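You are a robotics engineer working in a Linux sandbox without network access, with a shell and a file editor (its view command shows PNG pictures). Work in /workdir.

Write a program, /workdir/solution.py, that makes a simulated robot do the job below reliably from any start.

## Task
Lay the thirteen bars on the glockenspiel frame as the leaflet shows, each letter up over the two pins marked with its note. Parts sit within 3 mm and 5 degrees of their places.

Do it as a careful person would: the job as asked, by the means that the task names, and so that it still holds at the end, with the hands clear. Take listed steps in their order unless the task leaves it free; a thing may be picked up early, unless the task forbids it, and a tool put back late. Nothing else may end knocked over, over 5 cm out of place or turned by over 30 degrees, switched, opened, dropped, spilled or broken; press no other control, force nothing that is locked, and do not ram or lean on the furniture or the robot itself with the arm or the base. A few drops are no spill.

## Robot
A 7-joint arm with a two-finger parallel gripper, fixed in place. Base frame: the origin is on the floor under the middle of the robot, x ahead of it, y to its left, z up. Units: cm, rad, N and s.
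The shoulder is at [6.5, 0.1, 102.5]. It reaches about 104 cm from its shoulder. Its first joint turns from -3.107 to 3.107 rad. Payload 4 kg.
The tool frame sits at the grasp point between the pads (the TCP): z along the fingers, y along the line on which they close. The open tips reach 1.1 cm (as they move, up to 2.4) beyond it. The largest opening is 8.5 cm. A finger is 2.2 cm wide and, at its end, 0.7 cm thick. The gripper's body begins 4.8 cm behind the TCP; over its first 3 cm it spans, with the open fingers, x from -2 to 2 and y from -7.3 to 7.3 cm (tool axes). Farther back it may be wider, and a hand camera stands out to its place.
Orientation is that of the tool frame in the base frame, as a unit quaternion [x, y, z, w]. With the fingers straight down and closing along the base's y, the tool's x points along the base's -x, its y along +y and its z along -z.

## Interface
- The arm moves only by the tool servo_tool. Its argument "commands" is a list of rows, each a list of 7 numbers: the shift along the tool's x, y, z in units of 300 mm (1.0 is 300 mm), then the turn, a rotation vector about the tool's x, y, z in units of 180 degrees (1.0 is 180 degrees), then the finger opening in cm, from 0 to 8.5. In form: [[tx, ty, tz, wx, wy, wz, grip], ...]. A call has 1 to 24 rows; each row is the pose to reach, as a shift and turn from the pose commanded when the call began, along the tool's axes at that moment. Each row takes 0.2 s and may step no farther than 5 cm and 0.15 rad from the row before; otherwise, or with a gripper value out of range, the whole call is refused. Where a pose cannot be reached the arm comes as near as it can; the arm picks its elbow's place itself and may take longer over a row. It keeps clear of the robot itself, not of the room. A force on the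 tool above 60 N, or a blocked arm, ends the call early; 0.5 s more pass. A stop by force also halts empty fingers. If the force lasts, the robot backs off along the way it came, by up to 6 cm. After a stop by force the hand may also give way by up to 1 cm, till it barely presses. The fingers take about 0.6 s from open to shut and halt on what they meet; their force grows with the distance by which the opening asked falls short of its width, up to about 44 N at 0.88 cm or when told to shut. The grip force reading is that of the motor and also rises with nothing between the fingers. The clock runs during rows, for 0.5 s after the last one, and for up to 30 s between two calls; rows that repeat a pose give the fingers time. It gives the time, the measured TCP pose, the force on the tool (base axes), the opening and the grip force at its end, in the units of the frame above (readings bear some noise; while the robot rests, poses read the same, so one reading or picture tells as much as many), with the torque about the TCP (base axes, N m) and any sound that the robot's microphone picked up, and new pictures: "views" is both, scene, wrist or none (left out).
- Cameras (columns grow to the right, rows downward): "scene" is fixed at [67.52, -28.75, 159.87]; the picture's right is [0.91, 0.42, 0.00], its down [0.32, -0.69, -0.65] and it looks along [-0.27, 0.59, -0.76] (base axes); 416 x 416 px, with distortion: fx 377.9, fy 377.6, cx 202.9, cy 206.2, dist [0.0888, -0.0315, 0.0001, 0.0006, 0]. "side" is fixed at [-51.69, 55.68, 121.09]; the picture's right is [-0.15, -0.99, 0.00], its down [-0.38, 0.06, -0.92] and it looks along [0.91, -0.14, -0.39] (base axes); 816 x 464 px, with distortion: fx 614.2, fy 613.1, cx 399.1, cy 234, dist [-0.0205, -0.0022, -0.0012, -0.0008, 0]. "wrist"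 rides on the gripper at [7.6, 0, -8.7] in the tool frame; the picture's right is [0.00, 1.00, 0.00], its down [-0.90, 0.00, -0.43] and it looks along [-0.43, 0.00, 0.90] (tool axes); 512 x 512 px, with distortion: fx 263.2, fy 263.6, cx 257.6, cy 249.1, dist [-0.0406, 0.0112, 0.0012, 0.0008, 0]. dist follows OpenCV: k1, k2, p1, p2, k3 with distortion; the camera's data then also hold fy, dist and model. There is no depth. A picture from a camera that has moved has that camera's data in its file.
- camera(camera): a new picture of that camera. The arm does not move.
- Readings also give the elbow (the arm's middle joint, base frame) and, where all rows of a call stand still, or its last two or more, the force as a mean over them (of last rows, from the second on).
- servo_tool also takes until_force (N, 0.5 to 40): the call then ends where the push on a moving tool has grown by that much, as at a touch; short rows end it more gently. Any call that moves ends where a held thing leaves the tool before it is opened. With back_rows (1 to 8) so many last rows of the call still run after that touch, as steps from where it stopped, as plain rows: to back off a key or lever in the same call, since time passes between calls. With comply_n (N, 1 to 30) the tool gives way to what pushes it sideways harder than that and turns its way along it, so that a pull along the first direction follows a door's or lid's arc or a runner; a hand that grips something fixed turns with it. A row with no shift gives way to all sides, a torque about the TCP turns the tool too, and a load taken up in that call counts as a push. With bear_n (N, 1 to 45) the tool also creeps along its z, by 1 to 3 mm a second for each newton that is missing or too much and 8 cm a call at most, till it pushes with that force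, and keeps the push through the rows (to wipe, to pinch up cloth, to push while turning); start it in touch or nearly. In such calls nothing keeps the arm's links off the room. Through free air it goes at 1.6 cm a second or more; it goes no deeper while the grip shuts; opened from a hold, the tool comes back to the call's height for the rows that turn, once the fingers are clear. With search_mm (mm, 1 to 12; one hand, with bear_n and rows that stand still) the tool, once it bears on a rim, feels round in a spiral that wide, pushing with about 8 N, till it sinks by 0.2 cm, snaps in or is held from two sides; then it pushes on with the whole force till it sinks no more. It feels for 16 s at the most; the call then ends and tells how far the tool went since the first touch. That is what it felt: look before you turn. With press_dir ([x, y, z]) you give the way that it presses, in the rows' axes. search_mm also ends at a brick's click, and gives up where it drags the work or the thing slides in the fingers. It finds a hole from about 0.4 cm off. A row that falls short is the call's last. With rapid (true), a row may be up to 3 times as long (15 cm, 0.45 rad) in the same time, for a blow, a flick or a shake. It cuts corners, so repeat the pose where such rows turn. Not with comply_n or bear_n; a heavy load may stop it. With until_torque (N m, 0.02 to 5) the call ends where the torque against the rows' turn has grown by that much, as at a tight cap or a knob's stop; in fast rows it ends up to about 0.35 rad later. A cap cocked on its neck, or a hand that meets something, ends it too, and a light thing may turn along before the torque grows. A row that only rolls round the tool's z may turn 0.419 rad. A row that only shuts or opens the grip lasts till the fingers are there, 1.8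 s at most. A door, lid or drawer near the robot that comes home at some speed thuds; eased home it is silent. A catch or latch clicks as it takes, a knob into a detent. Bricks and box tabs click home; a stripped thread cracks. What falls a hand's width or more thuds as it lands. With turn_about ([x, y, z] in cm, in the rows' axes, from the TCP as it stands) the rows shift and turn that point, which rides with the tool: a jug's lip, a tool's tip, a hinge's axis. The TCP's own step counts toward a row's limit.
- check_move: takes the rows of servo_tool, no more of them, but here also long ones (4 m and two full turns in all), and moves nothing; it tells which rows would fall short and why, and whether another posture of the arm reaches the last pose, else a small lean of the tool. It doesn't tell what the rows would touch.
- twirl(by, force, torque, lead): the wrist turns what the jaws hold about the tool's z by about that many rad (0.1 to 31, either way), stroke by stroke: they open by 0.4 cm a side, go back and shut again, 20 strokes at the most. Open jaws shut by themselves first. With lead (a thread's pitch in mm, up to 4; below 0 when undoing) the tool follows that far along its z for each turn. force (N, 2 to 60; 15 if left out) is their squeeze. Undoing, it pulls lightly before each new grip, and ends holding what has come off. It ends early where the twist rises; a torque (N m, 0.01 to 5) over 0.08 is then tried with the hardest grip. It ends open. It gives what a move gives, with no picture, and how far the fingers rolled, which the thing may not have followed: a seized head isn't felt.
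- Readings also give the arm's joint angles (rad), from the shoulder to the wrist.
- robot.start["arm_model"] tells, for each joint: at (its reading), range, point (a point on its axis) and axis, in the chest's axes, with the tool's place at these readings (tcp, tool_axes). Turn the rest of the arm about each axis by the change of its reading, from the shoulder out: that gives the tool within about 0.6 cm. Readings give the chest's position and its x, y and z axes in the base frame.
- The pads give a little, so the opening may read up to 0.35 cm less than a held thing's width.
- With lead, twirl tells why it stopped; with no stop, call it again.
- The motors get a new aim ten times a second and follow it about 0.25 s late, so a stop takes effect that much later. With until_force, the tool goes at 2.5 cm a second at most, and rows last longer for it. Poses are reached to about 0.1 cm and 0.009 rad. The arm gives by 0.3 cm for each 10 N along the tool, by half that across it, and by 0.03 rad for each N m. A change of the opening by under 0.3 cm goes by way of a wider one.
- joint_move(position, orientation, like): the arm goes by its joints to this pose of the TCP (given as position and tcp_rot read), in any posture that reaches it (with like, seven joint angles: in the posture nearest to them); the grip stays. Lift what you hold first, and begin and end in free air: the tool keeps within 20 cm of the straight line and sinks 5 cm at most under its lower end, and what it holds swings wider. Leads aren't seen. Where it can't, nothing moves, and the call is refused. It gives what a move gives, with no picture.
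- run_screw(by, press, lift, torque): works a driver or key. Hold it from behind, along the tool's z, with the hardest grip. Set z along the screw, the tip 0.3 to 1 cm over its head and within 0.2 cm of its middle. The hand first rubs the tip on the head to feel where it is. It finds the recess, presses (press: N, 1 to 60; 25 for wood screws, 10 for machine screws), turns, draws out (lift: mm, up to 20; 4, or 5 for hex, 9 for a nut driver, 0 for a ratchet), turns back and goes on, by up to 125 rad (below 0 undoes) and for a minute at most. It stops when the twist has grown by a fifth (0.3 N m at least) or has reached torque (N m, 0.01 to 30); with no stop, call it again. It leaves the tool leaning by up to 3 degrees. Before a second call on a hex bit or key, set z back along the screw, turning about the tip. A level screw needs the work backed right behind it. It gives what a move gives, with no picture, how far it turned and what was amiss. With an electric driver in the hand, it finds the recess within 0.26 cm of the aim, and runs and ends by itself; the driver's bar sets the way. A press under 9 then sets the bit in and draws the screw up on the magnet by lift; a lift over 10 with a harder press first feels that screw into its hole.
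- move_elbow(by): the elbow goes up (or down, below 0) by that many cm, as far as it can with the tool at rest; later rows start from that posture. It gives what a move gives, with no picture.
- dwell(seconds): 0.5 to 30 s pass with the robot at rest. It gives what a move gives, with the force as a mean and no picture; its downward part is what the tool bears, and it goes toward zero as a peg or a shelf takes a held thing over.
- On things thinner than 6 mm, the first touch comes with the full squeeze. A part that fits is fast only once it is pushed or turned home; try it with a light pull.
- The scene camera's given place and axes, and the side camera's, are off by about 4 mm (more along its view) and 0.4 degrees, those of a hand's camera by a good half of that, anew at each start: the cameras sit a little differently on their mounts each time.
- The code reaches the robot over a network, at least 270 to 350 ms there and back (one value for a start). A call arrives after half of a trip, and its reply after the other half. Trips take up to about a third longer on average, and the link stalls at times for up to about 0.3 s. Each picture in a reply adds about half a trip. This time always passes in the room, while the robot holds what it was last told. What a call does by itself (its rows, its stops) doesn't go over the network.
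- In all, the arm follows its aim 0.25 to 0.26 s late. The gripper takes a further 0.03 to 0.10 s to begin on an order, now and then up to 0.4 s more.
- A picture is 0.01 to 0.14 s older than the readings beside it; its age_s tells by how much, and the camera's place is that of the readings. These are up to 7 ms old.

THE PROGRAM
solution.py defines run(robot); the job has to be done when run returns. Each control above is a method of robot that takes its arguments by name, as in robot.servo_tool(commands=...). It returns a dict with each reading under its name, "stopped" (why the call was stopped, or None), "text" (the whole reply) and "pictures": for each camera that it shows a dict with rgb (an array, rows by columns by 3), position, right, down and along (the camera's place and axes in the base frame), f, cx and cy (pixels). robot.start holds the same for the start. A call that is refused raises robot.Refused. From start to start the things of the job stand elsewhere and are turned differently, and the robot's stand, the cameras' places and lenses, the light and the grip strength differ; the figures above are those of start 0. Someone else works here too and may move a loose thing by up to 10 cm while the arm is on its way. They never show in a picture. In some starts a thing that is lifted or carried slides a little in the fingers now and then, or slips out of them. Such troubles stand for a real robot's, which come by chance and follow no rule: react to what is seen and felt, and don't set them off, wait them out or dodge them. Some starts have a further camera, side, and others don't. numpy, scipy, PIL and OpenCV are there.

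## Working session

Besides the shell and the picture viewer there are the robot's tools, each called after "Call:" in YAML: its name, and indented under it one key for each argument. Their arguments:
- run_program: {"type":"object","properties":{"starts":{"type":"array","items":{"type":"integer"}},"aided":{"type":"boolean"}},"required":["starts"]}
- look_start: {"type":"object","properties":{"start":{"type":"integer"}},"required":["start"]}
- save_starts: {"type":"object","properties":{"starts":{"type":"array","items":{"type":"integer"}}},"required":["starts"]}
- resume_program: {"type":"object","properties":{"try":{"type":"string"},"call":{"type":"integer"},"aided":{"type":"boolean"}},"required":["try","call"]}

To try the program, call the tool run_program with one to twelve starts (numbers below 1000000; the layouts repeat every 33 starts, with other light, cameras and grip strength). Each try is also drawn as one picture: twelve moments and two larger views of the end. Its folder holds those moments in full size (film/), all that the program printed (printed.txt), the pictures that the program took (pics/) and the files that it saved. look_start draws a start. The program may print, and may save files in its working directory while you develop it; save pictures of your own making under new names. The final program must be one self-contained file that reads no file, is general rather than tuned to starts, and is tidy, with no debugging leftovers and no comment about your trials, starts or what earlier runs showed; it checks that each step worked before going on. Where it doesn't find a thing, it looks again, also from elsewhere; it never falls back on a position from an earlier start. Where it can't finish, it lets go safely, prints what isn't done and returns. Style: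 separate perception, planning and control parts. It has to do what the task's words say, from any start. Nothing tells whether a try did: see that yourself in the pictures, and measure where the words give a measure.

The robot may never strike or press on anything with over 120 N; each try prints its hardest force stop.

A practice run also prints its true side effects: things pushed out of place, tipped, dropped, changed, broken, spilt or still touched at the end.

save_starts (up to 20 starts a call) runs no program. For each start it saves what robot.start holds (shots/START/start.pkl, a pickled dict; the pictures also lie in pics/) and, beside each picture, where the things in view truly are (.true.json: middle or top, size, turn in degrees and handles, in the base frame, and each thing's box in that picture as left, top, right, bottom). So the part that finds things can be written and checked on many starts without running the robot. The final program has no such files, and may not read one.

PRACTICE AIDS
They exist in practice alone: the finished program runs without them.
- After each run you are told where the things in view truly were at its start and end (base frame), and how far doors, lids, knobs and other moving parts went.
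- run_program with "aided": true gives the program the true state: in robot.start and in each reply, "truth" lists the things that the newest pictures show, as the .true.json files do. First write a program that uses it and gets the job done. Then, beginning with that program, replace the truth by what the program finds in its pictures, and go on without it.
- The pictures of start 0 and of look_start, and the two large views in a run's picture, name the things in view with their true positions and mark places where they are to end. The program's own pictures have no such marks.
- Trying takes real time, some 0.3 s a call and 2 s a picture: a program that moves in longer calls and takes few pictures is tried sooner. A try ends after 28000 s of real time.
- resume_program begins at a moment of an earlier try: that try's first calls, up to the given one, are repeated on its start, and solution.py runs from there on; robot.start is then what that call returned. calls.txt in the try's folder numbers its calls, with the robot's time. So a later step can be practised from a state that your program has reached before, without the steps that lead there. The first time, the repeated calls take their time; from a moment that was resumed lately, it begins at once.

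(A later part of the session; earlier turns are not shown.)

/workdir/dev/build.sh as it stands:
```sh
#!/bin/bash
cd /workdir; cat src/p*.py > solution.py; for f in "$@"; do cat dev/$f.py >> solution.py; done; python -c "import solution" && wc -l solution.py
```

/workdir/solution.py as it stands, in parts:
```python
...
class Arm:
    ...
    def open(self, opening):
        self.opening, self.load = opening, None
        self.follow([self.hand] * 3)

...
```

```bash
cd /workdir && sed -n 951,1462p solution.py
```

```text
class Arm:
    """Moves the hand, and keeps the robot's latest readings."""

    def __init__(self, robot):
        self.robot = robot
        self.opening = WIDE_OPEN
        self.load = None                      # least width of what the fingers should be holding
        self.mount_error = np.zeros(6)
        self.take(robot.start)

    def call(self, control, **arguments):
        try:
            return control(**arguments)
        except self.robot.Refused as refusal:
            raise Setback(f"the robot refused: {refusal}") from None

    def take(self, reply):
        self.reply = reply
        tcp = Pose(np.array(reply["position"], float), Rotation.from_quat(reply["tcp_rot"]).as_matrix())
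        self.hand = tcp.shifted(TIP_LENGTH * tcp.axes[:, 2])

    def view(self, camera="wrist"):
        """A camera's picture with the hand where it is."""
        if camera not in self.reply.get("pictures", {}):
            self.reply["pictures"] = self.call(self.robot.camera, camera=camera)["pictures"]
        picture = self.reply["pictures"][camera]
        return View(picture, self.reply["finger_gap"], self.mount_error) if camera == "wrist" else View(picture)

    def path(self, waypoints, step):
        poses, start = [], self.hand
        for end in waypoints:
            swing = Rotation.from_matrix(start.axes.T @ end.axes).as_rotvec()
            count = int(max(np.linalg.norm(end.at - start.at) / step, np.linalg.norm(swing) / 0.12) + 1)
            poses += [start.nudged(np.r_[0, 0, 0, share * swing]).shifted(share * (end.at - start.at))
                      for share in np.arange(1, count + 1) / count]
            start = end
        return poses

    def is_at(self, pose, tolerance):
        miss = pose.inverse() @ self.hand
        return np.linalg.norm(miss.at) < tolerance and Rotation.from_matrix(miss.axes).magnitude() < 0.1 * tolerance

    def has_met_something(self):
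        """Whether the last move ended in a touch.  A halt to keep clear of the robot's own body is none."""
        stop = self.reply["stopped"]
        return bool(stop and "near the robot" not in stop) or np.linalg.norm(self.reply["force"]) > 6

    def follow(self, poses, look=False, **options):
        """Sends poses as rows, until one is not reached."""
        tip = Pose(TIP_LENGTH * UP, np.eye(3))
        for first in range(0, len(poses), 24):
            batch = poses[first:first + 24]
            changes = [tip @ self.hand.inverse() @ pose @ tip.inverse() for pose in batch]
            rows = [np.r_[c.at / 30, Rotation.from_matrix(c.axes).as_rotvec() / np.pi, self.opening].tolist()
                    for c in changes]
            views = "wrist" if look and first + 24 >= len(poses) else "none"
            self.take(self.call(self.robot.servo_tool, commands=rows, views=views, **options))
            if self.load and self.reply["finger_gap"] < self.load - 0.35:
                self.load = None
                raise Setback("the bar slipped out of the fingers")
            if self.reply["stopped"] or not self.is_at(batch[-1], 1.5):
                return

    def move(self, *waypoints, step=3.0, look=False):
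        """Goes through free air, on again if it halts without a touch, and checks that the hand arrived."""
        goal = waypoints[-1]
        for _ in range(2):
            poses = self.path(waypoints, step)
            self.follow(poses + [goal] * look, look)
            if self.is_at(goal, 0.6):
                return
            if self.has_met_something():
                raise Setback("the hand met something on its way")
            near = [index for index, pose in enumerate(poses) if self.is_at(pose, step + 1)]
            if not near:
                break
            waypoints = poses[near[-1]:] + [goal]
        raise Setback("the hand did not arrive")

    def feel(self, goal, force=4.0, step=0.3):
        """Goes slowly down to a pose, or until the hand touches.  Returns how much higher it stopped."""
        self.follow(self.path([goal], step), until_force=force)
        return self.hand.at[2] - goal.at[2]

    def rise(self, height):
        if self.hand.at[2] < height - 0.3:
            self.move(at_height(self.hand, height), step=2.0)

    def open(self, opening):
        self.opening, self.load = opening, None
        self.follow([self.hand] * 3)

    def shut_on(self, width, squeeze=1.0):
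        """Grips a bar that is so wide between the fingers, or with None one that may sit anyhow."""
        least, most = (width, width) if width else (BAR_THICKNESS, BAR_WIDTH)
        self.opening = max(least - squeeze, 0.0)
        self.follow([self.hand] * 4)
        if not least - 0.3 < self.reply["finger_gap"] < most + 0.3:
            raise Setback("the fingers did not close on a bar")
        self.load = least


class Job:
    """Finds the frame and the bars, and lays the bars one by one."""

    def __init__(self, robot):
        self.arm = Arm(robot)
        self.cameras = list(robot.start["pictures"])
        self.planner = Planner(np.add(robot.start["chest position"], robot.start["arm_model"]["point"][1]))
        self.frame = None
        self.rests = []                       # the middles of the bar rests
        self.laid = set()                     # notes of the bars that lie on their pins
        self.loose = {}                       # note -> any other bar, as it was last seen
        self.last_place = {}                  # note -> where to begin the search for it
        self.failed = {n: [] for n in SCALE}  # note -> grasps that did not get hold of its bar
        self.taken_at = None                  # the hand's pose where it took the bar that it holds

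    @property
    def desk(self):
        return self.frame.at[2] - FELT_HEIGHT

    @property
    def ahead(self):
        return self.frame.heading + np.pi / 2

    @property
    def carry_height(self):
        return self.desk + 6.5

    def laid_bars(self, frame=None):
        return [Bar(note, slot(frame or self.frame, note)) for note in SCALE if note in self.laid]

    def known_bars(self, but=None):
        return [bar for bar in (*self.laid_bars(), *self.loose.values()) if bar.note != but]

    def unknown_notes(self):
        return [note for note in SCALE if note not in self.laid and note not in self.loose]

    def unfinished(self):
        return [note for note in LEAFLET_ORDER if note not in self.laid]

    def record(self, bar):
        self.lose_sight_of(bar.note, bar.pose.at)
        if is_seated(bar, self.frame):
            self.laid.add(bar.note)
        else:
            self.loose[bar.note] = bar

    def lose_sight_of(self, note, place):
        self.laid.discard(note)
        self.loose.pop(note, None)
        self.last_place[note] = place

    def travel(self, goal, look=False):
        """Goes to a pose at a safe height, and to and from the frame by way of its open front."""
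        if goal is None:
            raise Setback("a place is out of reach")
        height = self.carry_height
        start, end = (at_height(pose, max(pose.at[2], height)) for pose in (self.arm.hand, goal))
        waypoints = [start] if self.arm.hand.at[2] < height - 0.3 else []
        (x0, y0, _), (x1, y1, _) = self.frame.inner([start.at, end.at])
        if max(abs(x0), abs(x1)) > 14 and min(abs(x0), abs(x1)) < 14 and (y0 if abs(x0) < 14 else y1) > -4:
            side = np.sign(x0 if abs(x0) > 14 else x1)
            corner = self.frame.outer([8 * side, -7, min(start.at[2], end.at[2]) - self.frame.at[2]])
            waypoints.append(Pose(corner, (start if abs(x0) < 14 else end).axes))
        if goal.at[2] < height - 0.3:
            waypoints.append(end)
        self.arm.move(*waypoints, goal, look=look)

    def look_from(self, hand):
        self.travel(hand, look=True)
        return self.arm.view()

    # ---- finding things ----

    def find_frame(self):
        """Looks for the frame with all cameras, and then along the arm's reach."""
        middle = np.r_[self.planner.shoulder[:2], USUAL_DESK_HEIGHT + FELT_HEIGHT]
        start = self.planner.bearing(self.arm.hand.at)
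        for bearing in [None] + [start + swing for swing in (0, -0.6, 0.6, -1.2, 1.2)]:
            if bearing is not None:
                point = middle + turn("z", bearing) @ [40, 0, 25]
                self.arm.move(Pose(point, hand_axes(bearing, 0.3)), look=True)
            views = [self.arm.view(camera) for camera in self.cameras]
            self.frame, score = max((search_frame(view, middle, 90) for view in views), key=lambda found: found[1])
            if score > 0.45 and self.measure_frame():
                return find_rests(views, self.frame.shifted((MAT_HEIGHT - FELT_HEIGHT) * UP), 55)
        raise Setback("the frame is nowhere to be seen")

    def measure_frame(self):
        """Measures the frame, and the hand camera's mounting, from several sides."""
        first = self.planner.viewpoint(self.frame.outer([0, -1, 0]), self.ahead, 13)
        if first is None:
            return False
        self.arm.move(at_height(first, max(first.at[2], self.arm.hand.at[2])), first, look=True)
        views = [self.arm.view()]
        frame, score = search_frame(views[0], self.frame.at, 14)
        if score < 0.3:
            return False
        self.frame = fit_frame(views, frame, reaches=(10, 6, 3))[0]
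        for x, swing, lean, roll in ((-5, 0.9, 0.1, 0), (0, 0, 0.5, 0), (5, -0.9, 0.1, 0), (0, 0, 0.1, 0.35)):
            hand = self.planner.viewpoint(self.frame.outer([x, 0, 0]), self.ahead + swing, 9, lean, roll)
            if hand is not None:
                views.append(self.look_from(hand))
        frame, error, agreement = fit_frame(views, self.frame, reaches=(12, 8, 4, 2, 2), calibrate=True)
        if agreement < 0.6:
            return False
        self.frame, self.arm.mount_error = frame, error
        return True

    def track_frame(self, view, *more_bars):
        """Updates the frame's pose from a picture.  Returns whether it stands where it is expected."""
        frame, _, agreement = fit_frame([view], self.frame, [*self.known_bars(), *more_bars])
        if agreement < 0.5 or np.linalg.norm(frame.at - self.frame.at) > 0.4:
            return False
        self.frame = frame
        return True

    def refind_frame(self):
        """Looks for the frame again, round the place where it stood."""
        for x in (0, -8, 8):
            view = self.look_from(self.planner.viewpoint(self.frame.outer([x, -3, 0]), self.ahead, 14))
            frame, score = search_frame(view, self.frame.at, 15, self.laid)
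            if score > 0.25:
                frame, _, agreement = fit_frame([view], frame, self.laid_bars(frame), (10, 6, 3, 2))
                if agreement > 0.45:
                    self.frame = frame
                    return
        raise Setback("the frame is nowhere to be seen")

    def inspect(self, point, thorough=False):
        """Looks at the bars round a point; if thorough, also for those that lie tilted, face down or in glare."""
        right, back, _ = self.frame.inner(point)
        plane = self.frame @ level_pose(right, min(back, FARTHEST_LOOK), REST_HEIGHT + BAR_THICKNESS - FELT_HEIGHT, 0)
        hands = [self.planner.viewpoint(plane.outer([x, 0, 0]), self.ahead, 10, lean, roll)
                 for x, lean, roll in (SLANTED_VIEWS if thorough else STEEP_VIEWS)]
        hands = [hand for hand in hands if hand]
        if len(hands) < 3:
            return
        self.arm.opening = WIDE_OPEN
        views = [self.look_from(hand) for hand in hands]
        missing = self.unknown_notes() if thorough else []
        expected = self.known_bars() + [Bar(note, slot(self.frame, note)) for note in missing]
        expected = [bar for bar in expected if covers(plane, SURVEY_RADIUS + 5, bar.pose.at)]
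        for bar in expected:
            if thorough and bar.note in self.loose and covers(plane, SURVEY_RADIUS, bar.pose.at):
                self.lose_sight_of(bar.note, bar.pose.at)
        bars = find_bars(views, plane, self.frame, expected, self.unknown_notes() if thorough else [], thorough)
        frame_in_doubt = any(bar.note in self.laid or covers(self.frame, BOARD_HALF_SIZE + 3, bar.pose.at)
                             for bar in bars if not is_seated(bar, self.frame))
        if frame_in_doubt and not self.track_frame(views[0], *bars):
            self.refind_frame()
        for bar in bars:
            self.record(bar)

    def search(self, note):
        """Looks for a bar where it was last, or else on the bar rests, and then all along the desk."""
        places = [self.frame.outer([x, y, 0]) for x in (0, -22, 22, -42, 42) for y in (-13, 0)]
        if note in self.last_place:
            last = self.last_place[note]
            places = [last] + sorted(places, key=lambda place: np.linalg.norm(place - last))
        else:
            places = self.rests + places
        for place in places:
            if self.arm.reply["clock"] > TIME_LIMIT:
                raise OutOfTime("the search has taken too long")
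            with reporting(f"looking for {note}"):
                self.inspect(place, thorough=True)
            if note not in self.unknown_notes():
                return True
        return False

    def bare_place(self, bar):
        """A place on the desk, in front of the frame if that is free, with room to turn a bar."""
        plane = staging_place(self.frame)
        self.arm.opening = WIDE_OPEN
        views = [self.look_from(self.planner.viewpoint(plane.outer([x, -2, 0]), self.ahead, 13)) for x in (-3, 3)]
        place, bareness = find_bare_desk(views, plane, (10, 4), self.frame, bar, self.known_bars(but=bar.note))
        if bareness < 0.5:
            raise Setback("there is no bare place on the desk")
        return Pose(place, plane.axes)

    # ---- handling a bar ----

    def look_closely(self, note, hand):
        """Looks at a bar from just over it.  Returns how it has moved since it was last seen."""
        bar = self.loose[note]
        view = self.look_from(at_height(hand, max(bar.pose.at[2] + 4, self.desk + 5)))
        if bar.letter_score > LEGIBLE and bar.pose.axes[2, 2] > 0.9:
            seen = follow_bar([view], note, bar.pose, LEVEL_SPREAD)
        else:
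            outline = fit_bar([view], bar.pose, LENGTH[note], LEVEL_SPREAD)
            seen = replace(bar, pose=outline.pose) if outline.score > FAINT_OUTLINE else None
        if seen is None or np.linalg.norm(seen.pose.at - bar.pose.at) > 1.0:
            raise Setback("the bar is not where it was")
        self.loose[note] = seen
        return seen.pose @ bar.pose.inverse()

    def read_closely(self, note):
        """Looks from just over it at a bar that has shown no letter.  Returns whether it shows one there."""
        self.arm.opening = BAR_WIDTH + 1.2
        self.look_closely(note, self.planner.over(self.loose[note]))
        bar = self.loose[note]
        for named in name_bars([self.arm.view()], [outline_of(bar)], self.frame, []):
            self.lose_sight_of(note, bar.pose.at)
            self.record(named)
            return True
        return False

    def pick(self, note, grasp):
        """Takes a bar and lifts it.  Returns the bar's pose in the hand."""
        self.arm.opening = BAR_WIDTH + 1.2
        hand = self.look_closely(note, grasp.hand) @ grasp.hand
        self.arm.opening = grasp.opening
        self.failed[note].append(grasp)
        on_desk = hand.at[2] < self.desk + MAT_HEIGHT - 0.1       # where taller things may stand beside it
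        self.arm.move(hand.shifted((4.5 if on_desk else 2.2) * UP), step=1.5)
        if self.arm.feel(hand) > grasp.spare + 0.1:
            raise Setback("the fingers met something beside the bar")
        self.arm.shut_on(grasp.width)
        self.failed[note].clear()
        self.taken_at = self.arm.hand
        held = self.arm.hand.inverse() @ self.loose.pop(note).pose
        self.arm.rise(self.carry_height)
        return held

    def place(self, note, held):
        """Carries a bar to its pins, lowers it over them and lets go."""
        hover = (PIN_HEIGHT + 1.2) * UP
        for _ in range(5):
            view = self.look_from(slot(self.frame, note).shifted(hover) @ held.inverse())
            seen = follow_bar([view], note, self.arm.hand @ held, (0.2, 0.08, 0.2, 0.005, 0.04, 0.008))
            if seen is None:
                raise Setback("the bar does not sit in the fingers as it should")
            held = self.arm.hand.inverse() @ seen.pose
            if not self.track_frame(view, seen):
                self.refind_frame()
                continue
            seat = slot(self.frame, note) @ held.inverse()
            if np.linalg.norm((seat.at - self.arm.hand.at)[:2]) > 1.0:
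                continue
            for _ in range(3):
                self.arm.move(seat.shifted((PIN_HEIGHT + 0.4) * UP), step=1.0)
                if np.linalg.norm((seat.at - self.arm.hand.at)[:2]) < 0.08:
                    break
            lowest = self.frame.at[2] + 0.05 + corner_drop(seat)
            short = self.arm.feel(at_height(seat, max(seat.at[2] + 0.1, lowest)), step=0.25)
            if short < 0.2 or self.arm.hand.at[2] - seat.at[2] < PIN_HEIGHT - 0.5:
                self.arm.open(BAR_WIDTH + 0.25)
                self.arm.rise(self.frame.at[2] + 3)
                self.laid.add(note)
                return
            self.arm.move(seat.shifted(hover), step=1.0)
        raise Setback("the bar does not go over its pins")

    def check_seats(self, notes, viewpoint):
        """Looks whether laid bars lie on their pins; those that do not will be searched for."""
        view = self.look_from(viewpoint())
        if not self.track_frame(view):
            self.refind_frame()
            view = self.look_from(viewpoint())
        for note in notes:
            bar = follow_bar([view], note, slot(self.frame, note), (0.15, 0.1, 0.2, 0.02, 0.04, 0.02))
            if bar is None or not is_seated(bar, self.frame):
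                self.lose_sight_of(note, slot(self.frame, note).at)

    def set_down(self, hand):
        """Lowers the held bar to a pose, or until it touches, and lets go."""
        self.travel(hand and hand.shifted(2.5 * UP))
        opening = self.arm.reply["finger_gap"] + 1.2
        self.arm.feel(at_height(hand, max(hand.at[2], self.desk + 0.05 + corner_drop(hand, opening))))
        self.arm.open(opening)
        self.arm.rise(self.carry_height)

    def flip(self, note):
        """Turns over a bar that lies face down on bare desk: up on its end, and down on its back."""
        heading, half = self.planner.flip_heading(self.loose[note]), LENGTH[note] / 2
        if heading is None:
            raise Setback("the hand cannot turn the bar over there")
        self.arm.opening = BAR_WIDTH + 1.2
        self.look_closely(note, Pose(self.loose[note].pose.at, hand_axes(heading)))
        middle = np.r_[self.loose[note].pose.at[:2], self.desk]
        before, after = FLIP_LEANS
        self.arm.move(*(on_corner(middle + height * UP, heading, before) for height in (4, 1)))
        if self.arm.feel(on_corner(middle + 0.05 * UP, heading, before)) > 0.3:
            raise Setback("the fingers met something beside the bar")
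        self.arm.shut_on(BAR_WIDTH, squeeze=0.7)
        self.taken_at = None
        self.lose_sight_of(note, middle + turn("z", heading) @ [half, 0, 0])
        self.arm.move(*(on_corner(middle + (half + 1.3) * UP, heading, lean) for lean in (before, 0, after)), step=2.0)
        self.arm.feel(on_corner(middle + (half - 1.5) * UP, heading, after), force=2.5, step=0.4)
        corner = self.arm.hand.outer([-FINGER_HALF_WIDTH, 0, 0])
        self.arm.move(*flip_arc(corner, heading, half, self.desk), step=0.7)
        self.arm.open(BAR_WIDTH + 1.5)
        self.arm.rise(self.carry_height)

    def drag(self, note):
        """Slides a bar that the fingers cannot get round, by pressing on it."""
        self.failed[note].clear()
        self.arm.opening = BAR_WIDTH + 1.2
        self.look_closely(note, self.planner.over(self.loose[note]))
        hand, way = self.planner.over(self.loose[note]), way_out(self.loose[note], self.frame)
        self.arm.open(0.0)
        self.arm.move(hand.shifted(2.5 * UP))
        self.arm.feel(hand)
        self.arm.follow(self.arm.path([self.arm.hand.shifted(way)], 0.25), bear_n=5)
        self.arm.rise(self.carry_height)
        self.lose_sight_of(note, hand.at + way)

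    def rearrange(self, note, grasp):
        """Brings a bar that lies awkwardly a step nearer to lying letter up, the right way round."""
        bar, place = self.loose[note], self.bare_place(self.loose[note])
        local = place.inverse() @ bar.pose
        if local.axes[2, 2] < -0.98 and abs(local.axes[0, 0]) > 0.96 and (np.abs(local.at) < (6, 2.5, 0.6)).all():
            return self.flip(note)
        hand = self.planner.set_down(bar, self.pick(note, grasp), place)
        self.set_down(hand)
        self.lose_sight_of(note, place.at)

    def let_go(self):
        """Puts back what the hand holds, or else puts it down where it is, and gets the fingers clear."""
        if self.arm.load and self.taken_at:
            with reporting("putting the bar back"):
                self.set_down(self.taken_at)
        if self.arm.load:
            self.arm.feel(at_height(self.arm.hand, self.desk + corner_drop(self.arm.hand, BAR_WIDTH)))
        if self.arm.hand.at[2] < self.carry_height - 2 or self.arm.load:
            self.arm.open(min(self.arm.reply["finger_gap"] + 0.4, WIDE_OPEN))
        self.arm.rise(self.carry_height)

    # ---- the whole job ----

    def advance(self, note):
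        """Lays a loose bar on its pins, or else prepares it for that."""
        if self.loose[note].pose.axes[2, 2] < -ON_EDGE and self.read_closely(note):
            return
        grasp = self.planner.grasp(self.loose[note], self.frame, self.known_bars(but=note), self.failed[note])
        if grasp is None or len(self.failed[note]) >= 3:
            return self.drag(note)
        if not grasp.direct:
            return self.rearrange(note, grasp)
        self.place(note, self.pick(note, grasp))
        self.check_seats([note], lambda: self.planner.viewpoint(slot(self.frame, note).at, self.ahead, 4.5))

    def recover(self, note, setback):
        """Gets the hand free after a setback with a bar, which will then be searched for."""
        print(f"{note}: {setback}")
        maybe_blocked = self.arm.load and covers(self.frame, BOARD_HALF_SIZE, self.arm.hand.at)
        with reporting("letting go"):
            self.let_go()
        self.lose_sight_of(note, self.loose[note].pose.at if note in self.loose else self.arm.hand.at)
        if maybe_blocked:
            with reporting("looking at the pins"):
                self.inspect(slot(self.frame, note).at, thorough=True)

    def lay_bars(self):
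        """Works through the bars in the leaflet's order, but first through those that lie loose on the frame."""
        steps = dict.fromkeys(SCALE, STEPS_PER_BAR)
        while notes := [note for note in self.unfinished() if steps[note]]:
            note = max(notes, key=lambda note: obstruction(self.last_place.get(note), self.frame))
            steps[note] -= 1
            if note in self.unknown_notes() and not self.search(note):
                print(f"{note}: the bar is nowhere to be seen")
                steps[note] = 0
            elif note in self.loose:
                try:
                    self.advance(note)
                except Setback as setback:
                    self.recover(note, setback)

    def review(self):
        """Looks over the laid bars once more: each half of the frame from above, and from more sides if in doubt."""
        self.arm.opening = WIDE_OPEN
        for side in (-1, 1):
            notes = [note for note in SCALE if note in self.laid and np.copysign(1, COLUMN[note]) == side]
            self.check_seats(notes, lambda: self.planner.viewpoint(self.frame.outer([5 * side, -1, 0]), self.ahead, 11))
            for note in notes:
                if note in self.unknown_notes():
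                    self.inspect(slot(self.frame, note).at, thorough=True)

    def work(self):
        self.rests = [rest for rest in self.find_frame() if self.frame.inner(rest)[1] < FARTHEST_LOOK]
        for rest in self.rests:
            if self.unknown_notes():
                with reporting("looking at a bar rest"):
                    self.inspect(rest)
        for _ in range(3):
            self.lay_bars()
            with reporting("looking over the frame"):
                self.review()
            if not self.unfinished():
                break

    def withdraw(self):
        if self.frame:
            self.let_go()
            self.arm.rise(self.desk + 15)


def run(robot):
    job = Job(robot)
    try:
        job.work()
    except (Setback, OutOfTime) as reason:
        print("Stopped:", reason)
    with reporting("withdrawing"):
        job.withdraw()
    if job.unfinished():
        print("Not done: these bars are not on their pins:", ", ".join(job.unfinished()))
    else:
        print("All thirteen bars lie on their pins.")
```

```bash
cd /workdir && ls src && for f in src/p*.py; do echo "$f: $(tail -c 3 $f | xxd -p)"; done
python3 - <<'P'
import glob
fs=sorted(glob.glob('/workdir/src/p*.py'))
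for f in fs:
    s=open(f).read().strip('\n')
    open(f,'w').write(s+('\n' if f==fs[-1] else '\n\n\n'))
P
cp solution.py /tmp/before.py; dev/build.sh; diff /tmp/before.py solution.py; python -m pyflakes solution.py 2>&1 | head; python -m pycodestyle --max-line-length=120 solution.py 2>&1 | head; grep -n -B3 "^# =====" solution.py | grep -v "^--" | head -70
```

```text
p0_head.py
p1_view.py
p2_frame.py
p3_bars.py
p4_plan.py
p5_ctrl.py
src/p0_head.py: 
src/p1_view.py: 
src/p2_frame.py: 
src/p3_bars.py: 
src/p4_plan.py: 
src/p5_ctrl.py: 
1464 solution.py
353a354
> 
735a737
> 
python3.13: No module named pyflakes
python3.13: No module named pycodestyle
14-from scipy.optimize import least_squares, linear_sum_assignment
15-from scipy.spatial.transform import Rotation
16-
17:# =============================================================================
18-# The instrument and the hand
19:# =============================================================================
125-                     for note in SCALE for end in (-1, 1)])
126-
127-
128:# =============================================================================
129-# Perception: pictures
130:# =============================================================================
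229-        return np.clip((0.42 - saturation) / 0.27, 0, 1)
230-
231-
232:# =============================================================================
233-# Perception: the frame
234:# =============================================================================
352-    return unpack(x)[0], x[4:], agree.sum() / max(len(agree), 40)
353-
354-
355:# =============================================================================
356-# Perception: the bars
357:# =============================================================================
736-    return points[best], bare[best]
737-
738-
739:# =============================================================================
740-# Planning.  Hand poses are those of the point between the finger ends.
741:# =============================================================================
920-    return (local[:, 2] - ground).min()
921-
922-
923:# =============================================================================
924-# Control
925:# =============================================================================bash: xxd: command not found
bash: xxd: command not found
bash: xxd: command not found
bash: xxd: command not found
bash: xxd: command not found
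bash: xxd: command not found
```

```bash
cd /workdir && grep -v "^$" runs/030_start56/log.txt | cut -c1-150 | sed -n 1,140p
```

```text
#0 search_frame -> P[39.21 45.71 78.6 ] [-45.   0.   0.] 0.88 t=0
#0 search_frame -> P[37.87 46.37 78.6 ] [-45.   0.   0.] 0.63 t=0
#0 search_frame -> P[38.21 47.04 78.6 ] [-45.   0.   0.] 0.84 t=0
#2 search_frame -> P[38.54 46.04 78.6 ] [-45.   0.   0.] 0.77 t=10
#2 fit_frame -> P[38.78 45.8  78.6 ] [-45.1   0.    0. ] [] 0.64 t=10
#6 fit_frame -> P[38.88 46.02 78.54] [-45.1   0.    0. ] [ 0.01 -0.12 -0.43 -0.   -0.01 -0.  ] 0.95 t=23
#9 find_bars -> 
        A [44.33 24.74 77.89] h45 up1.00 o0.74 l0.92 | err [-0.07  0.04 -0.01] -0 tilt 0
        F [51.52 18.6  77.89] h45 up1.00 o0.70 l0.86 | err [-0.08 -0.   -0.01] -0 tilt 0
        D [61.62  8.69 77.89] h47 up1.00 o0.69 l0.90 | err [-0.08 -0.01 -0.01] -0 tilt 0
        B [54.9  15.29 77.89] h48 up1.00 o0.68 l0.92 | err [ 0.   -0.01 -0.01] -0 tilt 0
        G# [58.3  12.02 77.89] h43 up1.00 o0.56 l0.89 | err [ 0.    0.02 -0.01] -1 tilt 0
        D# [47.69 21.43 77.89] h48 up1.00 o0.53 l0.90 | err [-0.11  0.03 -0.01] 0 tilt 0 t=31
#13 find_bars -> 
        G [ 8.71 59.17 77.89] h52 up1.00 o0.81 l0.88 | err [-0.09 -0.03 -0.01] 0 tilt 0
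        C' [14.7  53.73 77.89] h48 up1.00 o0.81 l0.91 | err [-0.   -0.07 -0.01] -0 tilt 0
        C [ 5.42 61.54 77.89] h48 up1.00 o0.80 l0.91 | err [-0.08  0.04 -0.01] -0 tilt 0
        E [-0.58 66.97 77.89] h47 up1.00 o0.73 l0.90 | err [-0.08  0.07 -0.01] -1 tilt 0
        C# [11.81 56.55 77.89] h49 up1.00 o0.59 l0.93 | err [ 0.01 -0.05 -0.01] 0 tilt 0
        F# [17.81 51.1  77.89] h51 up1.00 o0.56 l0.88 | err [ 0.01 -0.1  -0.01] -0 tilt 0
        A# [ 2.54 64.38 77.89] h50 up1.00 o0.52 l0.91 | err [-0.06  0.08 -0.01] -1 tilt 0 t=45
#13 grasp -> G(P[11.81 56.55 76.89] [ 49.2   0.  180. ] op3.2 sp1.00 True) t=45
#14 follow_bar C# -> C# [11.75 56.54 77.89] h49 up1.00 o0.59 l0.94 | err [-0.05 -0.06 -0.01] 0 tilt 0 t=50
#16 feel -> 0.16 t=54
#18 pick C# -> P[ 0.03  0.05 -0.78] [  0.2   0.  180. ] t=58
#19 follow_bar C# -> C# [36.63 56.05 81.17] h45 up1.00 o0.59 l0.92 | err [-0.07 -0.05 -0.03] 0 tilt 0 t=62
#19 fit_frame -> P[38.86 46.01 78.54] [-45.2   0.    0. ] [] 0.92 t=62
#22 feel -> -0.12 t=66
#24 place C# -> None t=69
#25 fit_frame -> P[38.87 46.01 78.54] [-45.1   0.    0. ] [] 0.95 t=70
#25 follow_bar C# -> C# [36.68 56.25 78.68] h45 up1.00 o0.55 l0.94 | err [-0.02  0.05 -0.12] -0 tilt 0 t=70
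#25 grasp -> G(P[47.69 21.43 76.89] [ 48.3   0.  180. ] op3.2 sp1.00 True) t=70
#26 follow_bar D# -> D# [47.69 21.37 77.89] h48 up1.00 o0.52 l0.90 | err [-0.11 -0.03 -0.01] -0 tilt 0 t=74
#28 feel -> 0.05 t=78
#30 pick D# -> P[-0.26  0.11 -0.94] [ -0.   -0.2 179.9] t=82
#31 follow_bar D# -> D# [38.37 53.89 81.44] h45 up1.00 o0.60 l0.90 | err [-0.13 -0.11 -0.06] 0 tilt 0 t=86
#31 fit_frame -> P[38.88 46.02 78.54] [-45.1   0.    0. ] [] 0.87 t=86
#35 feel -> -0.09 t=91
#37 place D# -> None t=94
#38 fit_frame -> P[38.83 46.18 78.54] [-45.1   0.    0. ] [] 0.94 t=96
#38 follow_bar D# -> D# [38.52 54.1  78.72] h44 up1.00 o0.58 l0.90 | err [-0.08  0.   -0.08] 0 tilt 0 t=96
#38 grasp -> G(P[17.81 51.1  76.89] [ 50.8   0.  180. ] op3.2 sp1.00 True) t=96
#39 follow_bar F# -> F# [17.72 51.11 77.89] h51 up1.00 o0.61 l0.82 | err [-0.08 -0.09 -0.01] -0 tilt 0 t=99
#41 feel -> -0.11 t=103
#43 pick F# -> P[ 0.02  0.03 -1.06] [   0.1    0.  -179.9] t=106
#44 follow_bar F# -> F# [42.26 49.88 80.95] h45 up1.00 o0.59 l0.78 | err [-0.04 -0.02  0.05] 0 tilt 1 t=109
#44 fit_frame -> P[38.83 46.22 78.54] [-45.2   0.    0. ] [] 0.85 t=109
#46 feel -> -0.00 t=113
#48 place F# -> None t=115
#49 fit_frame -> P[38.83 46.18 78.54] [-45.1   0.    0. ] [] 0.96 t=117
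#49 follow_bar F# -> F# [42.29 49.74 78.74] h45 up1.00 o0.61 l0.80 | err [-0.01 -0.06 -0.06] -0 tilt 0 t=117
#49 grasp -> G(P[58.3  12.02 76.89] [ 43.1   0.  180. ] op3.2 sp1.00 True) t=117
#50 follow_bar G# -> G# [58.21 11.99 77.89] h43 up1.00 o0.52 l0.93 | err [-0.09 -0.01 -0.01] -1 tilt 0 t=122
#52 feel -> 0.04 t=126
#54 pick G# -> P[ 0.01 -0.15 -0.91] [   0.3    0.  -179.9] t=130
#55 follow_bar G# -> G# [44.16 47.41 81.13] h45 up1.00 o0.60 l0.89 | err [-0.04  0.01  0.03] -0 tilt 1 t=134
#55 fit_frame -> P[38.85 46.2  78.54] [-45.1   0.    0. ] [] 0.89 t=134
#58 feel -> 0.00 t=138
#60 place G# -> None t=141
#61 fit_frame -> P[38.81 46.2  78.54] [-45.1   0.    0. ] [] 0.93 t=143
#61 follow_bar G# -> G# [44.17 47.4  78.83] h44 up1.00 o0.63 l0.90 | err [-0.03 -0.    0.03] 0 tilt 0 t=143
#61 grasp -> G(P[ 2.54 64.38 76.89] [ 49.9   0.  180. ] op3.2 sp1.00 True) t=143
#62 follow_bar A# -> A# [ 2.49 64.3  77.89] h50 up1.00 o0.58 l0.91 | err [-0.11 -0.   -0.01] -1 tilt 0 t=148
#64 feel -> 0.07 t=152
#66 pick A# -> P[-0.06  0.07 -0.94] [  0.   -0.2 179.5] t=155
#67 follow_bar A# -> A# [46.16 45.41 81.11] h45 up1.00 o0.58 l0.89 | err [-0.04  0.01  0.11] 0 tilt 0 t=160
#67 fit_frame -> P[38.81 46.24 78.54] [-45.1   0.    0. ] [] 0.96 t=160
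#70 feel -> 0.04 t=164
#72 place A# -> None t=167
#73 fit_frame -> P[38.77 46.3  78.54] [-44.9   0.    0. ] [] 0.89 t=168
#73 follow_bar A# -> A# [45.98 45.33 78.82] h45 up1.00 o0.63 l0.91 | err [-0.02  0.03  0.02] -0 tilt 0 t=168
#73 grasp -> G(P[ 5.42 61.54 76.89] [ 47.6   0.  180. ] op3.2 sp1.00 True) t=168
#74 follow_bar C -> C [ 5.41 61.51 77.89] h48 up1.00 o0.77 l0.87 | err [-0.09  0.01 -0.01] -0 tilt 0 t=173
#76 feel -> 0.03 t=177
#78 pick C -> P[ 0.03 -0.06 -1.03] [  0.    0.1 179.7] t=180
#79 follow_bar C -> C [27.39 49.09 81.34] h45 up1.00 o0.74 l0.87 | err [-0.11 -0.11 -0.06] -0 tilt 0 t=183
#79 fit_frame -> P[38.77 46.22 78.54] [-45.   0.   0.] [] 0.88 t=183
#81 feel -> -0.01 t=186
#83 place C -> None t=189
#84 fit_frame -> P[38.76 46.23 78.54] [-44.9   0.    0. ] [] 0.96 t=191
#84 follow_bar C -> C [27.49 49.31 78.77] h46 up1.00 o0.79 l0.88 | err [-0.11  0.01 -0.03] 0 tilt 0 t=191
#84 grasp -> G(P[61.62  8.69 76.89] [ 46.6   0.  180. ] op3.2 sp1.00 True) t=191
#85 follow_bar D -> D [61.63  8.75 77.89] h46 up1.00 o0.74 l0.91 | err [-0.07  0.05 -0.01] -1 tilt 0 t=196
#87 feel -> -0.00 t=200
#89 pick D -> P[-0.03  0.08 -0.99] [  -0.2   -0.1 -180. ] t=204
#91 follow_bar D -> D [29.62 47.44 81.28] h44 up1.00 o0.73 l0.92 | err [-0.08 -0.06 -0.02] -1 tilt 0 t=210
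#91 fit_frame -> P[38.77 46.25 78.54] [-45.   0.   0.] [] 0.91 t=210
   #93 advance/place/feel STOP stopped in row 5: the force on the tool changed by as much a [29.83 47.5  81.45] [0.2, -0.4, -0.7] 2.01
#93 feel -> 0.45 t=213
#95 follow_bar D -> D [29.74 47.21 81.19] h45 up1.00 o0.72 l0.91 | err [-0.16 -0.09 -0.11] -0 tilt 0 t=216
#95 fit_frame -> P[38.77 46.24 78.54] [-45.   0.   0.] [] 0.93 t=216
   #98 advance/place/feel STOP stopped in row 4: the force on the tool changed by as much a [29.93 47.65 81.64] [0.5, -0.4, 0.6] 2.01
#98 feel -> 0.63 t=220
#100 follow_bar D -> D [29.79 47.27 81.54] h45 up1.00 o0.72 l0.92 | err [-0.11 -0.03 -0.16] -0 tilt 1 t=223
#100 fit_frame -> P[38.78 46.26 78.54] [-45.1   0.    0. ] [] 0.93 t=223
#104 feel -> 0.01 t=229
#106 place D -> None t=232
#107 fit_frame -> P[38.81 46.23 78.54] [-45.   0.   0.] [] 0.95 t=233
#107 follow_bar D -> D [29.8  47.47 78.8 ] h45 up1.00 o0.80 l0.91 | err [ 0.   -0.03  0.  ] 0 tilt 0 t=233
#107 grasp -> G(P[-0.58 66.97 76.89] [ 47.4   0.  180. ] op3.2 sp1.00 True) t=233
#108 follow_bar E -> E [-0.61 66.9  77.89] h48 up1.00 o0.77 l0.83 | err [-0.11  0.   -0.01] -0 tilt 0 t=237
#110 feel -> -0.04 t=241
#112 pick E -> P[-0.02  0.08 -1.  ] [  0.3   0.  180. ] t=245
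#113 follow_bar E -> E [31.54 45.83 81.08] h45 up1.00 o0.71 l0.85 | err [-0.06 -0.07 -0.02] 0 tilt 0 t=249
#113 fit_frame -> P[38.77 46.25 78.54] [-45.   0.   0.] [] 0.91 t=249
#117 feel -> 0.07 t=254
#119 place E -> None t=257
#120 fit_frame -> P[38.79 46.24 78.54] [-44.9   0.    0. ] [] 0.96 t=259
#120 follow_bar E -> E [32.04 45.58 78.81] h45 up1.00 o0.79 l0.91 | err [-0.06 -0.02  0.01] 0 tilt 0 t=259
#120 grasp -> G(P[51.52 18.6  76.89] [ 44.8   0.  180. ] op3.2 sp1.00 True) t=259
#121 follow_bar F -> F [51.52 18.6  77.89] h45 up1.00 o0.75 l0.91 | err [-0.08  0.   -0.01] -0 tilt 0 t=262
#123 feel -> -0.02 t=267
#125 pick F -> P[-0.11 -0.03 -1.05] [  0.3  -0.1 179.8] t=270
#126 follow_bar F -> F [33.99 43.9  81.11] h45 up1.00 o0.72 l0.89 | err [-0.11 -0.    0.01] 0 tilt 0 t=274
#126 fit_frame -> P[38.79 46.28 78.54] [-45.   0.   0.] [] 0.84 t=274
#128 feel -> 0.03 t=277
#130 place F -> None t=279
#131 fit_frame -> P[38.78 46.26 78.54] [-44.9   0.    0. ] [] 0.94 t=281
#131 follow_bar F -> F [34.17 43.62 78.82] h45 up1.00 o0.77 l0.88 | err [-0.03  0.02  0.02] -0 tilt 0 t=281
#131 grasp -> G(P[ 8.71 59.17 76.89] [ 52.2   0.  180. ] op3.2 sp1.00 True) t=281
#132 follow_bar G -> G [ 8.69 59.13 77.89] h52 up1.00 o0.78 l0.86 | err [-0.11 -0.07 -0.01] -0 tilt 0 t=285
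#134 feel -> -0.02 t=289
#136 pick G -> P[ 0.07  0.01 -0.95] [   0.1    0.4 -179.8] t=292
#137 follow_bar G -> G [36.28 41.97 81.55] h45 up1.00 o0.70 l0.85 | err [-0.02 -0.03  0.05] 0 tilt 0 t=296
#137 fit_frame -> P[38.79 46.27 78.54] [-45.   0.   0.] [] 0.82 t=296
#140 feel -> -0.08 t=300
#142 place G -> None t=303
#143 fit_frame -> P[38.77 46.28 78.54] [-45.   0.   0.] [] 0.95 t=305
#143 follow_bar G -> G [36.37 41.83 78.81] h45 up1.00 o0.75 l0.83 | err [-0.03  0.03  0.01] -0 tilt 0 t=305
#143 grasp -> G(P[44.33 24.74 76.89] [ 45.   0. 180.] op3.2 sp1.00 True) t=305
#144 follow_bar A -> A [44.33 24.68 77.89] h45 up1.00 o0.76 l0.90 | err [-0.07 -0.02 -0.01] 0 tilt 0 t=308
#146 feel -> -0.05 t=312
#148 pick A -> P[ 0.01  0.07 -1.06] [   0.1    0.  -179.9] t=315
#149 follow_bar A -> A [38.46 40.01 81.35] h45 up1.00 o0.69 l0.87 | err [-0.04 -0.09  0.05] 0 tilt 0 t=317
#149 fit_frame -> P[38.77 46.26 78.54] [-44.9   0.    0. ] [] 0.93 t=317
#152 feel -> -0.05 t=321
#154 place A -> None t=324
#155 fit_frame -> P[38.73 46.28 78.54] [-45.   0.   0.] [] 0.94 t=326
#155 follow_bar A -> A [38.64 40.02 78.79] h45 up1.00 o0.73 l0.88 | err [-0.06  0.02 -0.01] 0 tilt 0 t=326
#155 grasp -> G(P[54.9  15.29 76.89] [ 47.8   0.  180. ] op3.2 sp1.00 True) t=326
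```

Call:
run_program:
  starts: [28,29,30,31,32]
  aided: false

```text
start 28: the program ran to its end; ended at 9 s after 2 calls; force stops 0; side effects: none; picture: runs/031_start28/film.png
truly, at the start (base frame, cm): natural note bar middle [19.5, 62.0, 77.9], turned -40.0 degrees; sharp note bar middle [26.0, 57.3, 77.9], turned -38.0 degrees; natural note bar middle [78.2, 6.2, 77.9], turned -50.0 degrees; sharp note bar middle [65.8, 20.4, 77.9], turned -48.0 degrees; natural note bar middle [13.3, 67.1, 77.9], turned -40.0 degrees; natural note bar middle [69.3, 17.1, 77.9], turned -51.0 degrees; sharp note bar middle [32.2, 52.2, 77.9], turned -37.0 degrees; natural note bar middle [22.9, 59.8, 77.9], turned -35.0 degrees; sharp note bar middle [75.2, 9.9, 77.9], turned -53.0 degrees; natural note bar middle [62.8, 24.0, 77.9], turned -51.0 degrees; sharp note bar middle [16.5, 64.7, 77.9], turned -37.0 degrees; natural note bar middle [72.2, 13.5, 77.9], turned -48.0 degrees; natural note bar middle [29.1, 54.6, 77.9], turned -40.0 degrees; bar rest middle [70.5, 15.1, 76.8], turned -51.0 degrees
truly, at the end (base frame, cm): natural note bar middle [19.5, 62.0, 77.9], turned -40.0 degrees; sharp note bar middle [26.0, 57.3, 77.9], turned -38.0 degrees; natural note bar middle [78.2, 6.2, 77.9], turned -50.0 degrees; sharp note bar middle [65.8, 20.4, 77.9], turned -48.0 degrees; natural note bar middle [13.3, 67.1, 77.9], turned -40.0 degrees; natural note bar middle [69.3, 17.1, 77.9], turned -51.0 degrees; sharp note bar middle [32.2, 52.2, 77.9], turned -37.0 degrees; natural note bar middle [22.9, 59.8, 77.9], turned -35.0 degrees; sharp note bar middle [75.2, 9.9, 77.9], turned -53.0 degrees; natural note bar middle [62.8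, 24.0, 77.9], turned -51.0 degrees; sharp note bar middle [16.5, 64.7, 77.9], turned -37.0 degrees; natural note bar middle [72.2, 13.5, 77.9], turned -48.0 degrees; natural note bar middle [29.1, 54.6, 77.9], turned -40.0 degrees; glockenspiel frame middle [53.0, 46.0, 77.9], turned -45.0 degrees; drive pedal footswitch middle [71.4, 33.9, 80.6], slid to -0.0 (shut 0.0, open 0.2); drive pedal middle [73.9, 36.4, 77.8], turned -45.0 degrees
truly, parts that move: drive pedal footswitch slides from 0 (shut) to 2 (open) mm: -0 at the start, -0 to -0 on the way, -0 at the end
Stopped: the hand did not arrive
Not done: these bars are not on their pins: C#, D#, F#, G#, A#, C, D, E, F, G, A, B, C'

start 29: the program ran to its end; ended at 374 s after 169 calls; force stops 0; side effects: none; picture: runs/031_start29/film.png
truly, at the start (base frame, cm): natural note bar middle [22.1, 65.7, 77.9], turned -46.0 degrees; sharp note bar middle [28.2, 60.4, 77.9], turned -44.0 degrees; natural note bar middle [82.0, 9.8, 77.9], turned -34.0 degrees; sharp note bar middle [66.2, 20.1, 77.9], turned -33.0 degrees; natural note bar middle [16.5, 71.5, 77.9], turned -46.0 degrees; natural note bar middle [70.4, 17.9, 77.9], turned -36.0 degrees; sharp note bar middle [33.9, 54.7, 77.9], turned -43.0 degrees; natural note bar middle [25.3, 63.2, 77.9], turned -41.0 degrees; sharp note bar middle [78.1, 12.5, 77.9], turned -37.0 degrees; natural note bar middle [62.4, 22.7, 77.9], turned -36.0 degrees; sharp note bar middle [19.4, 68.7, 77.9], turned -43.0 degrees; natural note bar middle [74.3, 15.2, 77.9], turned -33.0 degrees; natural note bar middle [30.9, 57.4, 77.9], turned -46.0 degrees; bar rest middle [25.3, 63.2, 76.8], turned -43.0 degrees
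truly, at the end (base frame, cm): natural note bar middle [45.0, 52.9, 78.8], turned -45.0 degrees; sharp note bar middle [54.2, 60.0, 78.8], turned -45.0 degrees; natural note bar middle [47.3, 51.1, 78.8], turned -45.0 degrees; sharp note bar middle [56.1, 57.6, 78.8], turned -45.0 degrees; natural note bar middle [49.5, 49.3, 78.8], turned -45.0 degrees; natural note bar middle [51.7, 47.4, 78.8], turned -45.0 degrees; sharp note bar middle [59.7, 53.2, 78.8], turned -45.0 degrees; natural note bar middle [54.0, 45.4, 78.8], turned -46.0 degrees; sharp note bar middle [61.6, 51.0, 78.8], turned -45.0 degrees; natural note bar middle [56.1, 43.5, 78.8], turned -46.0 degrees; sharp note bar middle [63.5, 48.7, 78.8], turned -45.0 degrees; natural note bar middle [58.4, 41.7, 78.8], turned -46.0 degrees; natural note bar middle [60.6, 39.6, 78.8], turned -45.0 degrees; glockenspiel frame middle [56.3, 49.7, 77.9], turned -45.0 degrees; drive pedal footswitch middle [74.9, 37.4, 80.6], slid to -0.0 (shut 0.0, open 0.2); drive gain knob middle [78.8, 43.7, 80.3], turned to 135.0 degrees (shut 0.0, open 270.0)
truly, parts that move: drive pedal footswitch slides from 0 (shut) to 2 (open) mm: -0 at the start, -0 to -0 on the way, -0 at the end; drive gain knob turns from 0 (shut) to 270 (open) degrees: 135 at the start, 135 to 135 on the way, 135 at the end; echo pedal footswitch slides from 0 (shut) to 2 (open) mm: -0 at the start, -0 to -0 on the way, -0 at the end; metronome switch turns from -12 (shut) to 12 (open) degrees: -12 at the start, -12 to -12 on the way, -12 at the end; tempo dial turns from 0 (shut) to 270 (open) degrees: 67.5 at the start, 67.5 to 67.5 on the way, 67.5 at the end
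All thirteen bars lie on their pins.

start 30: the program ran to its end; ended at 345 s after 163 calls; force stops 0; side effects: none; picture: runs/031_start30/film.png
truly, at the start (base frame, cm): natural note bar middle [12.9, 69.2, 77.9], turned -36.0 degrees; sharp note bar middle [19.8, 65.0, 77.9], turned -34.0 degrees; natural note bar middle [72.6, 13.3, 77.9], turned -35.0 degrees; sharp note bar middle [56.9, 23.7, 77.9], turned -33.0 degrees; natural note bar middle [6.3, 73.9, 77.9], turned -36.0 degrees; natural note bar middle [61.1, 21.5, 77.9], turned -36.0 degrees; sharp note bar middle [26.4, 60.3, 77.9], turned -33.0 degrees; natural note bar middle [16.4, 67.2, 77.9], turned -31.0 degrees; sharp note bar middle [68.8, 16.1, 77.9], turned -38.0 degrees; natural note bar middle [53.1, 26.4, 77.9], turned -36.0 degrees; sharp note bar middle [9.7, 71.6, 77.9], turned -33.0 degrees; natural note bar middle [65.0, 18.8, 77.9], turned -33.0 degrees; natural note bar middle [23.0, 62.5, 77.9], turned -36.0 degrees; bar rest middle [62.9, 19.9, 76.8], turned -35.0 degrees; echo pedal footswitch middle [72.8, 32.4, 80.6], slid to -0.0 (shut 0.0, open 0.2)
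truly, at the end (base frame, cm): natural note bar middle [34.4, 56.5, 78.8], turned -45.0 degrees; sharp note bar middle [43.6, 63.5, 78.8], turned -45.0 degrees; natural note bar middle [36.6, 54.6, 78.8], turned -45.0 degrees; sharp note bar middle [45.4, 61.1, 78.8], turned -45.0 degrees; natural note bar middle [38.9, 52.9, 78.8], turned -45.0 degrees; natural note bar middle [41.1, 50.9, 78.8], turned -45.0 degrees; sharp note bar middle [49.2, 56.9, 78.8], turned -45.0 degrees; natural note bar middle [43.3, 49.0, 78.8], turned -45.0 degrees; sharp note bar middle [50.9, 54.6, 78.8], turned -45.0 degrees; natural note bar middle [45.5, 47.2, 78.8], turned -45.0 degrees; sharp note bar middle [53.0, 52.3, 78.8], turned -45.0 degrees; natural note bar middle [47.8, 45.3, 78.8], turned -45.0 degrees; natural note bar middle [49.8, 43.2, 78.8], turned -45.0 degrees; glockenspiel frame middle [45.7, 53.3, 77.9], turned -45.0 degrees; drive pedal footswitch middle [64.3, 40.9, 80.6], slid to -0.0 (shut 0.0, open 0.2); drive gain knob middle [68.2, 47.2, 80.3], turned to 135.0 degrees (shut 0.0, open 270.0)
truly, parts that move: echo pedal footswitch slides from 0 (shut) to 2 (open) mm: -0 at the start, -0 to -0 on the way, -0 at the end; drive pedal footswitch slides from 0 (shut) to 2 (open) mm: -0 at the start, -0 to -0 on the way, -0 at the end; drive gain knob turns from 0 (shut) to 270 (open) degrees: 135 at the start, 135 to 135 on the way, 135 at the end; metronome switch turns from -12 (shut) to 12 (open) degrees: -12 at the start, -12 to -12 on the way, -12 at the end; tempo dial turns from 0 (shut) to 270 (open) degrees: 67.5 at the start, 67.5 to 67.5 on the way, 67.5 at the end
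All thirteen bars lie on their pins.

start 31: the program ran to its end; ended at 432 s after 186 calls; force stops 0; side effects: none; picture: runs/031_start31/film.png
truly, at the start (base frame, cm): natural note bar middle [26.3, 67.2, 77.9], turned -43.0 degrees; sharp note bar middle [32.6, 62.2, 77.9], turned -41.0 degrees; natural note bar middle [78.8, 11.3, 77.9], turned -52.0 degrees; sharp note bar middle [66.9, 25.9, 77.9], turned -50.0 degrees; natural note bar middle [20.4, 72.7, 77.9], turned -43.0 degrees; natural note bar middle [70.3, 22.5, 77.9], turned -53.0 degrees; sharp note bar middle [38.5, 56.7, 77.9], turned -40.0 degrees; natural note bar middle [29.6, 64.8, 77.9], turned -38.0 degrees; sharp note bar middle [76.0, 15.1, 77.9], turned -55.0 degrees; natural note bar middle [64.0, 29.6, 77.9], turned -53.0 degrees; sharp note bar middle [23.5, 70.0, 77.9], turned -40.0 degrees; natural note bar middle [73.1, 18.8, 77.9], turned -50.0 degrees; natural note bar middle [35.5, 59.3, 77.9], turned -43.0 degrees; bar rest middle [71.5, 20.5, 76.8], turned -53.0 degrees; glockenspiel frame middle [56.6, 49.5, 77.9], turned -45.0 degrees; drive pedal footswitch middle [74.9, 37.4, 80.6], slid to -0.0 (shut 0.0, open 0.2)
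truly, at the end (base frame, cm): natural note bar middle [45.1, 52.8, 78.8], turned -45.0 degrees; sharp note bar middle [54.1, 59.8, 78.8], turned -45.0 degrees; natural note bar middle [47.4, 51.0, 78.8], turned -45.0 degrees; sharp note bar middle [56.0, 57.4, 78.8], turned -45.0 degrees; natural note bar middle [49.6, 49.2, 78.8], turned -45.0 degrees; natural note bar middle [51.9, 47.1, 78.8], turned -45.0 degrees; sharp note bar middle [59.7, 53.1, 78.8], turned -45.0 degrees; natural note bar middle [53.9, 45.4, 78.8], turned -45.0 degrees; sharp note bar middle [61.6, 51.0, 78.8], turned -45.0 degrees; natural note bar middle [56.2, 43.5, 78.8], turned -45.0 degrees; sharp note bar middle [63.6, 48.8, 78.8], turned -45.0 degrees; natural note bar middle [58.4, 41.7, 78.8], turned -45.0 degrees; natural note bar middle [60.4, 39.6, 78.8], turned -45.0 degrees; glockenspiel frame middle [56.3, 49.7, 77.9], turned -45.0 degrees; drive pedal footswitch middle [74.9, 37.4, 80.6], slid to -0.0 (shut 0.0, open 0.2); drive gain knob middle [78.8, 43.7, 80.3], turned to 135.0 degrees (shut 0.0, open 270.0)
truly, parts that move: drive pedal footswitch slides from 0 (shut) to 2 (open) mm: -0 at the start, -0 to -0 on the way, -0 at the end; echo pedal footswitch slides from 0 (shut) to 2 (open) mm: -0 at the start, -0 to -0 on the way, -0 at the end; tempo dial turns from 0 (shut) to 270 (open) degrees: 67.5 at the start, 67.5 to 67.5 on the way, 67.5 at the end; metronome switch turns from -12 (shut) to 12 (open) degrees: -12 at the start, -12 to -12 on the way, -12 at the end; drive gain knob turns from 0 (shut) to 270 (open) degrees: 135 at the start, 135 to 135 on the way, 135 at the end
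C#: the hand did not arrive
All thirteen bars lie on their pins.

start 32: the program ran to its end; ended at 356 s after 167 calls; force stops 0; side effects: none; picture: runs/031_start32/film.png
truly, at the start (base frame, cm): natural note bar middle [20.4, 60.9, 77.9], turned -40.0 degrees; sharp note bar middle [26.9, 56.2, 77.9], turned -39.0 degrees; natural note bar middle [82.5, 5.4, 77.9], turned -43.0 degrees; sharp note bar middle [68.5, 18.0, 77.9], turned -41.0 degrees; natural note bar middle [14.2, 66.1, 77.9], turned -40.0 degrees; natural note bar middle [72.4, 15.2, 77.9], turned -44.0 degrees; sharp note bar middle [33.1, 51.0, 77.9], turned -37.0 degrees; natural note bar middle [23.7, 58.6, 77.9], turned -36.0 degrees; sharp note bar middle [79.1, 8.7, 77.9], turned -46.0 degrees; natural note bar middle [65.1, 21.2, 77.9], turned -44.0 degrees; sharp note bar middle [17.4, 63.6, 77.9], turned -37.0 degrees; natural note bar middle [75.8, 11.9, 77.9], turned -41.0 degrees; natural note bar middle [29.9, 53.4, 77.9], turned -40.0 degrees; bar rest middle [23.7, 58.6, 76.8], turned -38.0 degrees; glockenspiel frame middle [56.6, 42.4, 77.9], turned -45.0 degrees; tempo dial middle [40.2, 70.3, 79.5], turned to 67.5 degrees (shut 0.0, open 270.0)
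truly, at the end (base frame, cm): natural note bar middle [45.1, 45.8, 78.8], turned -45.0 degrees; sharp note bar middle [54.2, 52.7, 78.8], turned -45.0 degrees; natural note bar middle [47.4, 44.0, 78.8], turned -45.0 degrees; sharp note bar middle [56.1, 50.4, 78.8], turned -45.0 degrees; natural note bar middle [49.6, 42.2, 78.8], turned -45.0 degrees; natural note bar middle [51.7, 40.2, 78.8], turned -45.0 degrees; sharp note bar middle [59.8, 46.1, 78.8], turned -45.0 degrees; natural note bar middle [53.9, 38.3, 78.8], turned -45.0 degrees; sharp note bar middle [61.7, 43.9, 78.8], turned -45.0 degrees; natural note bar middle [56.2, 36.5, 78.8], turned -45.0 degrees; sharp note bar middle [63.5, 41.6, 78.8], turned -46.0 degrees; natural note bar middle [58.4, 34.6, 78.8], turned -45.0 degrees; natural note bar middle [60.6, 32.6, 78.8], turned -45.0 degrees; glockenspiel frame middle [56.3, 42.7, 77.9], turned -45.0 degrees; drive pedal footswitch middle [74.9, 30.3, 80.6], slid to -0.0 (shut 0.0, open 0.2); drive gain knob middle [78.8, 36.6, 80.3], turned to 135.0 degrees (shut 0.0, open 270.0)
truly, parts that move: tempo dial turns from 0 (shut) to 270 (open) degrees: 67.5 at the start, 67.5 to 67.5 on the way, 67.5 at the end; drive pedal footswitch slides from 0 (shut) to 2 (open) mm: -0 at the start, -0 to -0 on the way, -0 at the end; drive gain knob turns from 0 (shut) to 270 (open) degrees: 135 at the start, 135 to 135 on the way, 135 at the end; echo pedal footswitch slides from 0 (shut) to 2 (open) mm: -0 at the start, -0 to -0 on the way, -0 at the end
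All thirteen bars lie on their pins.
```

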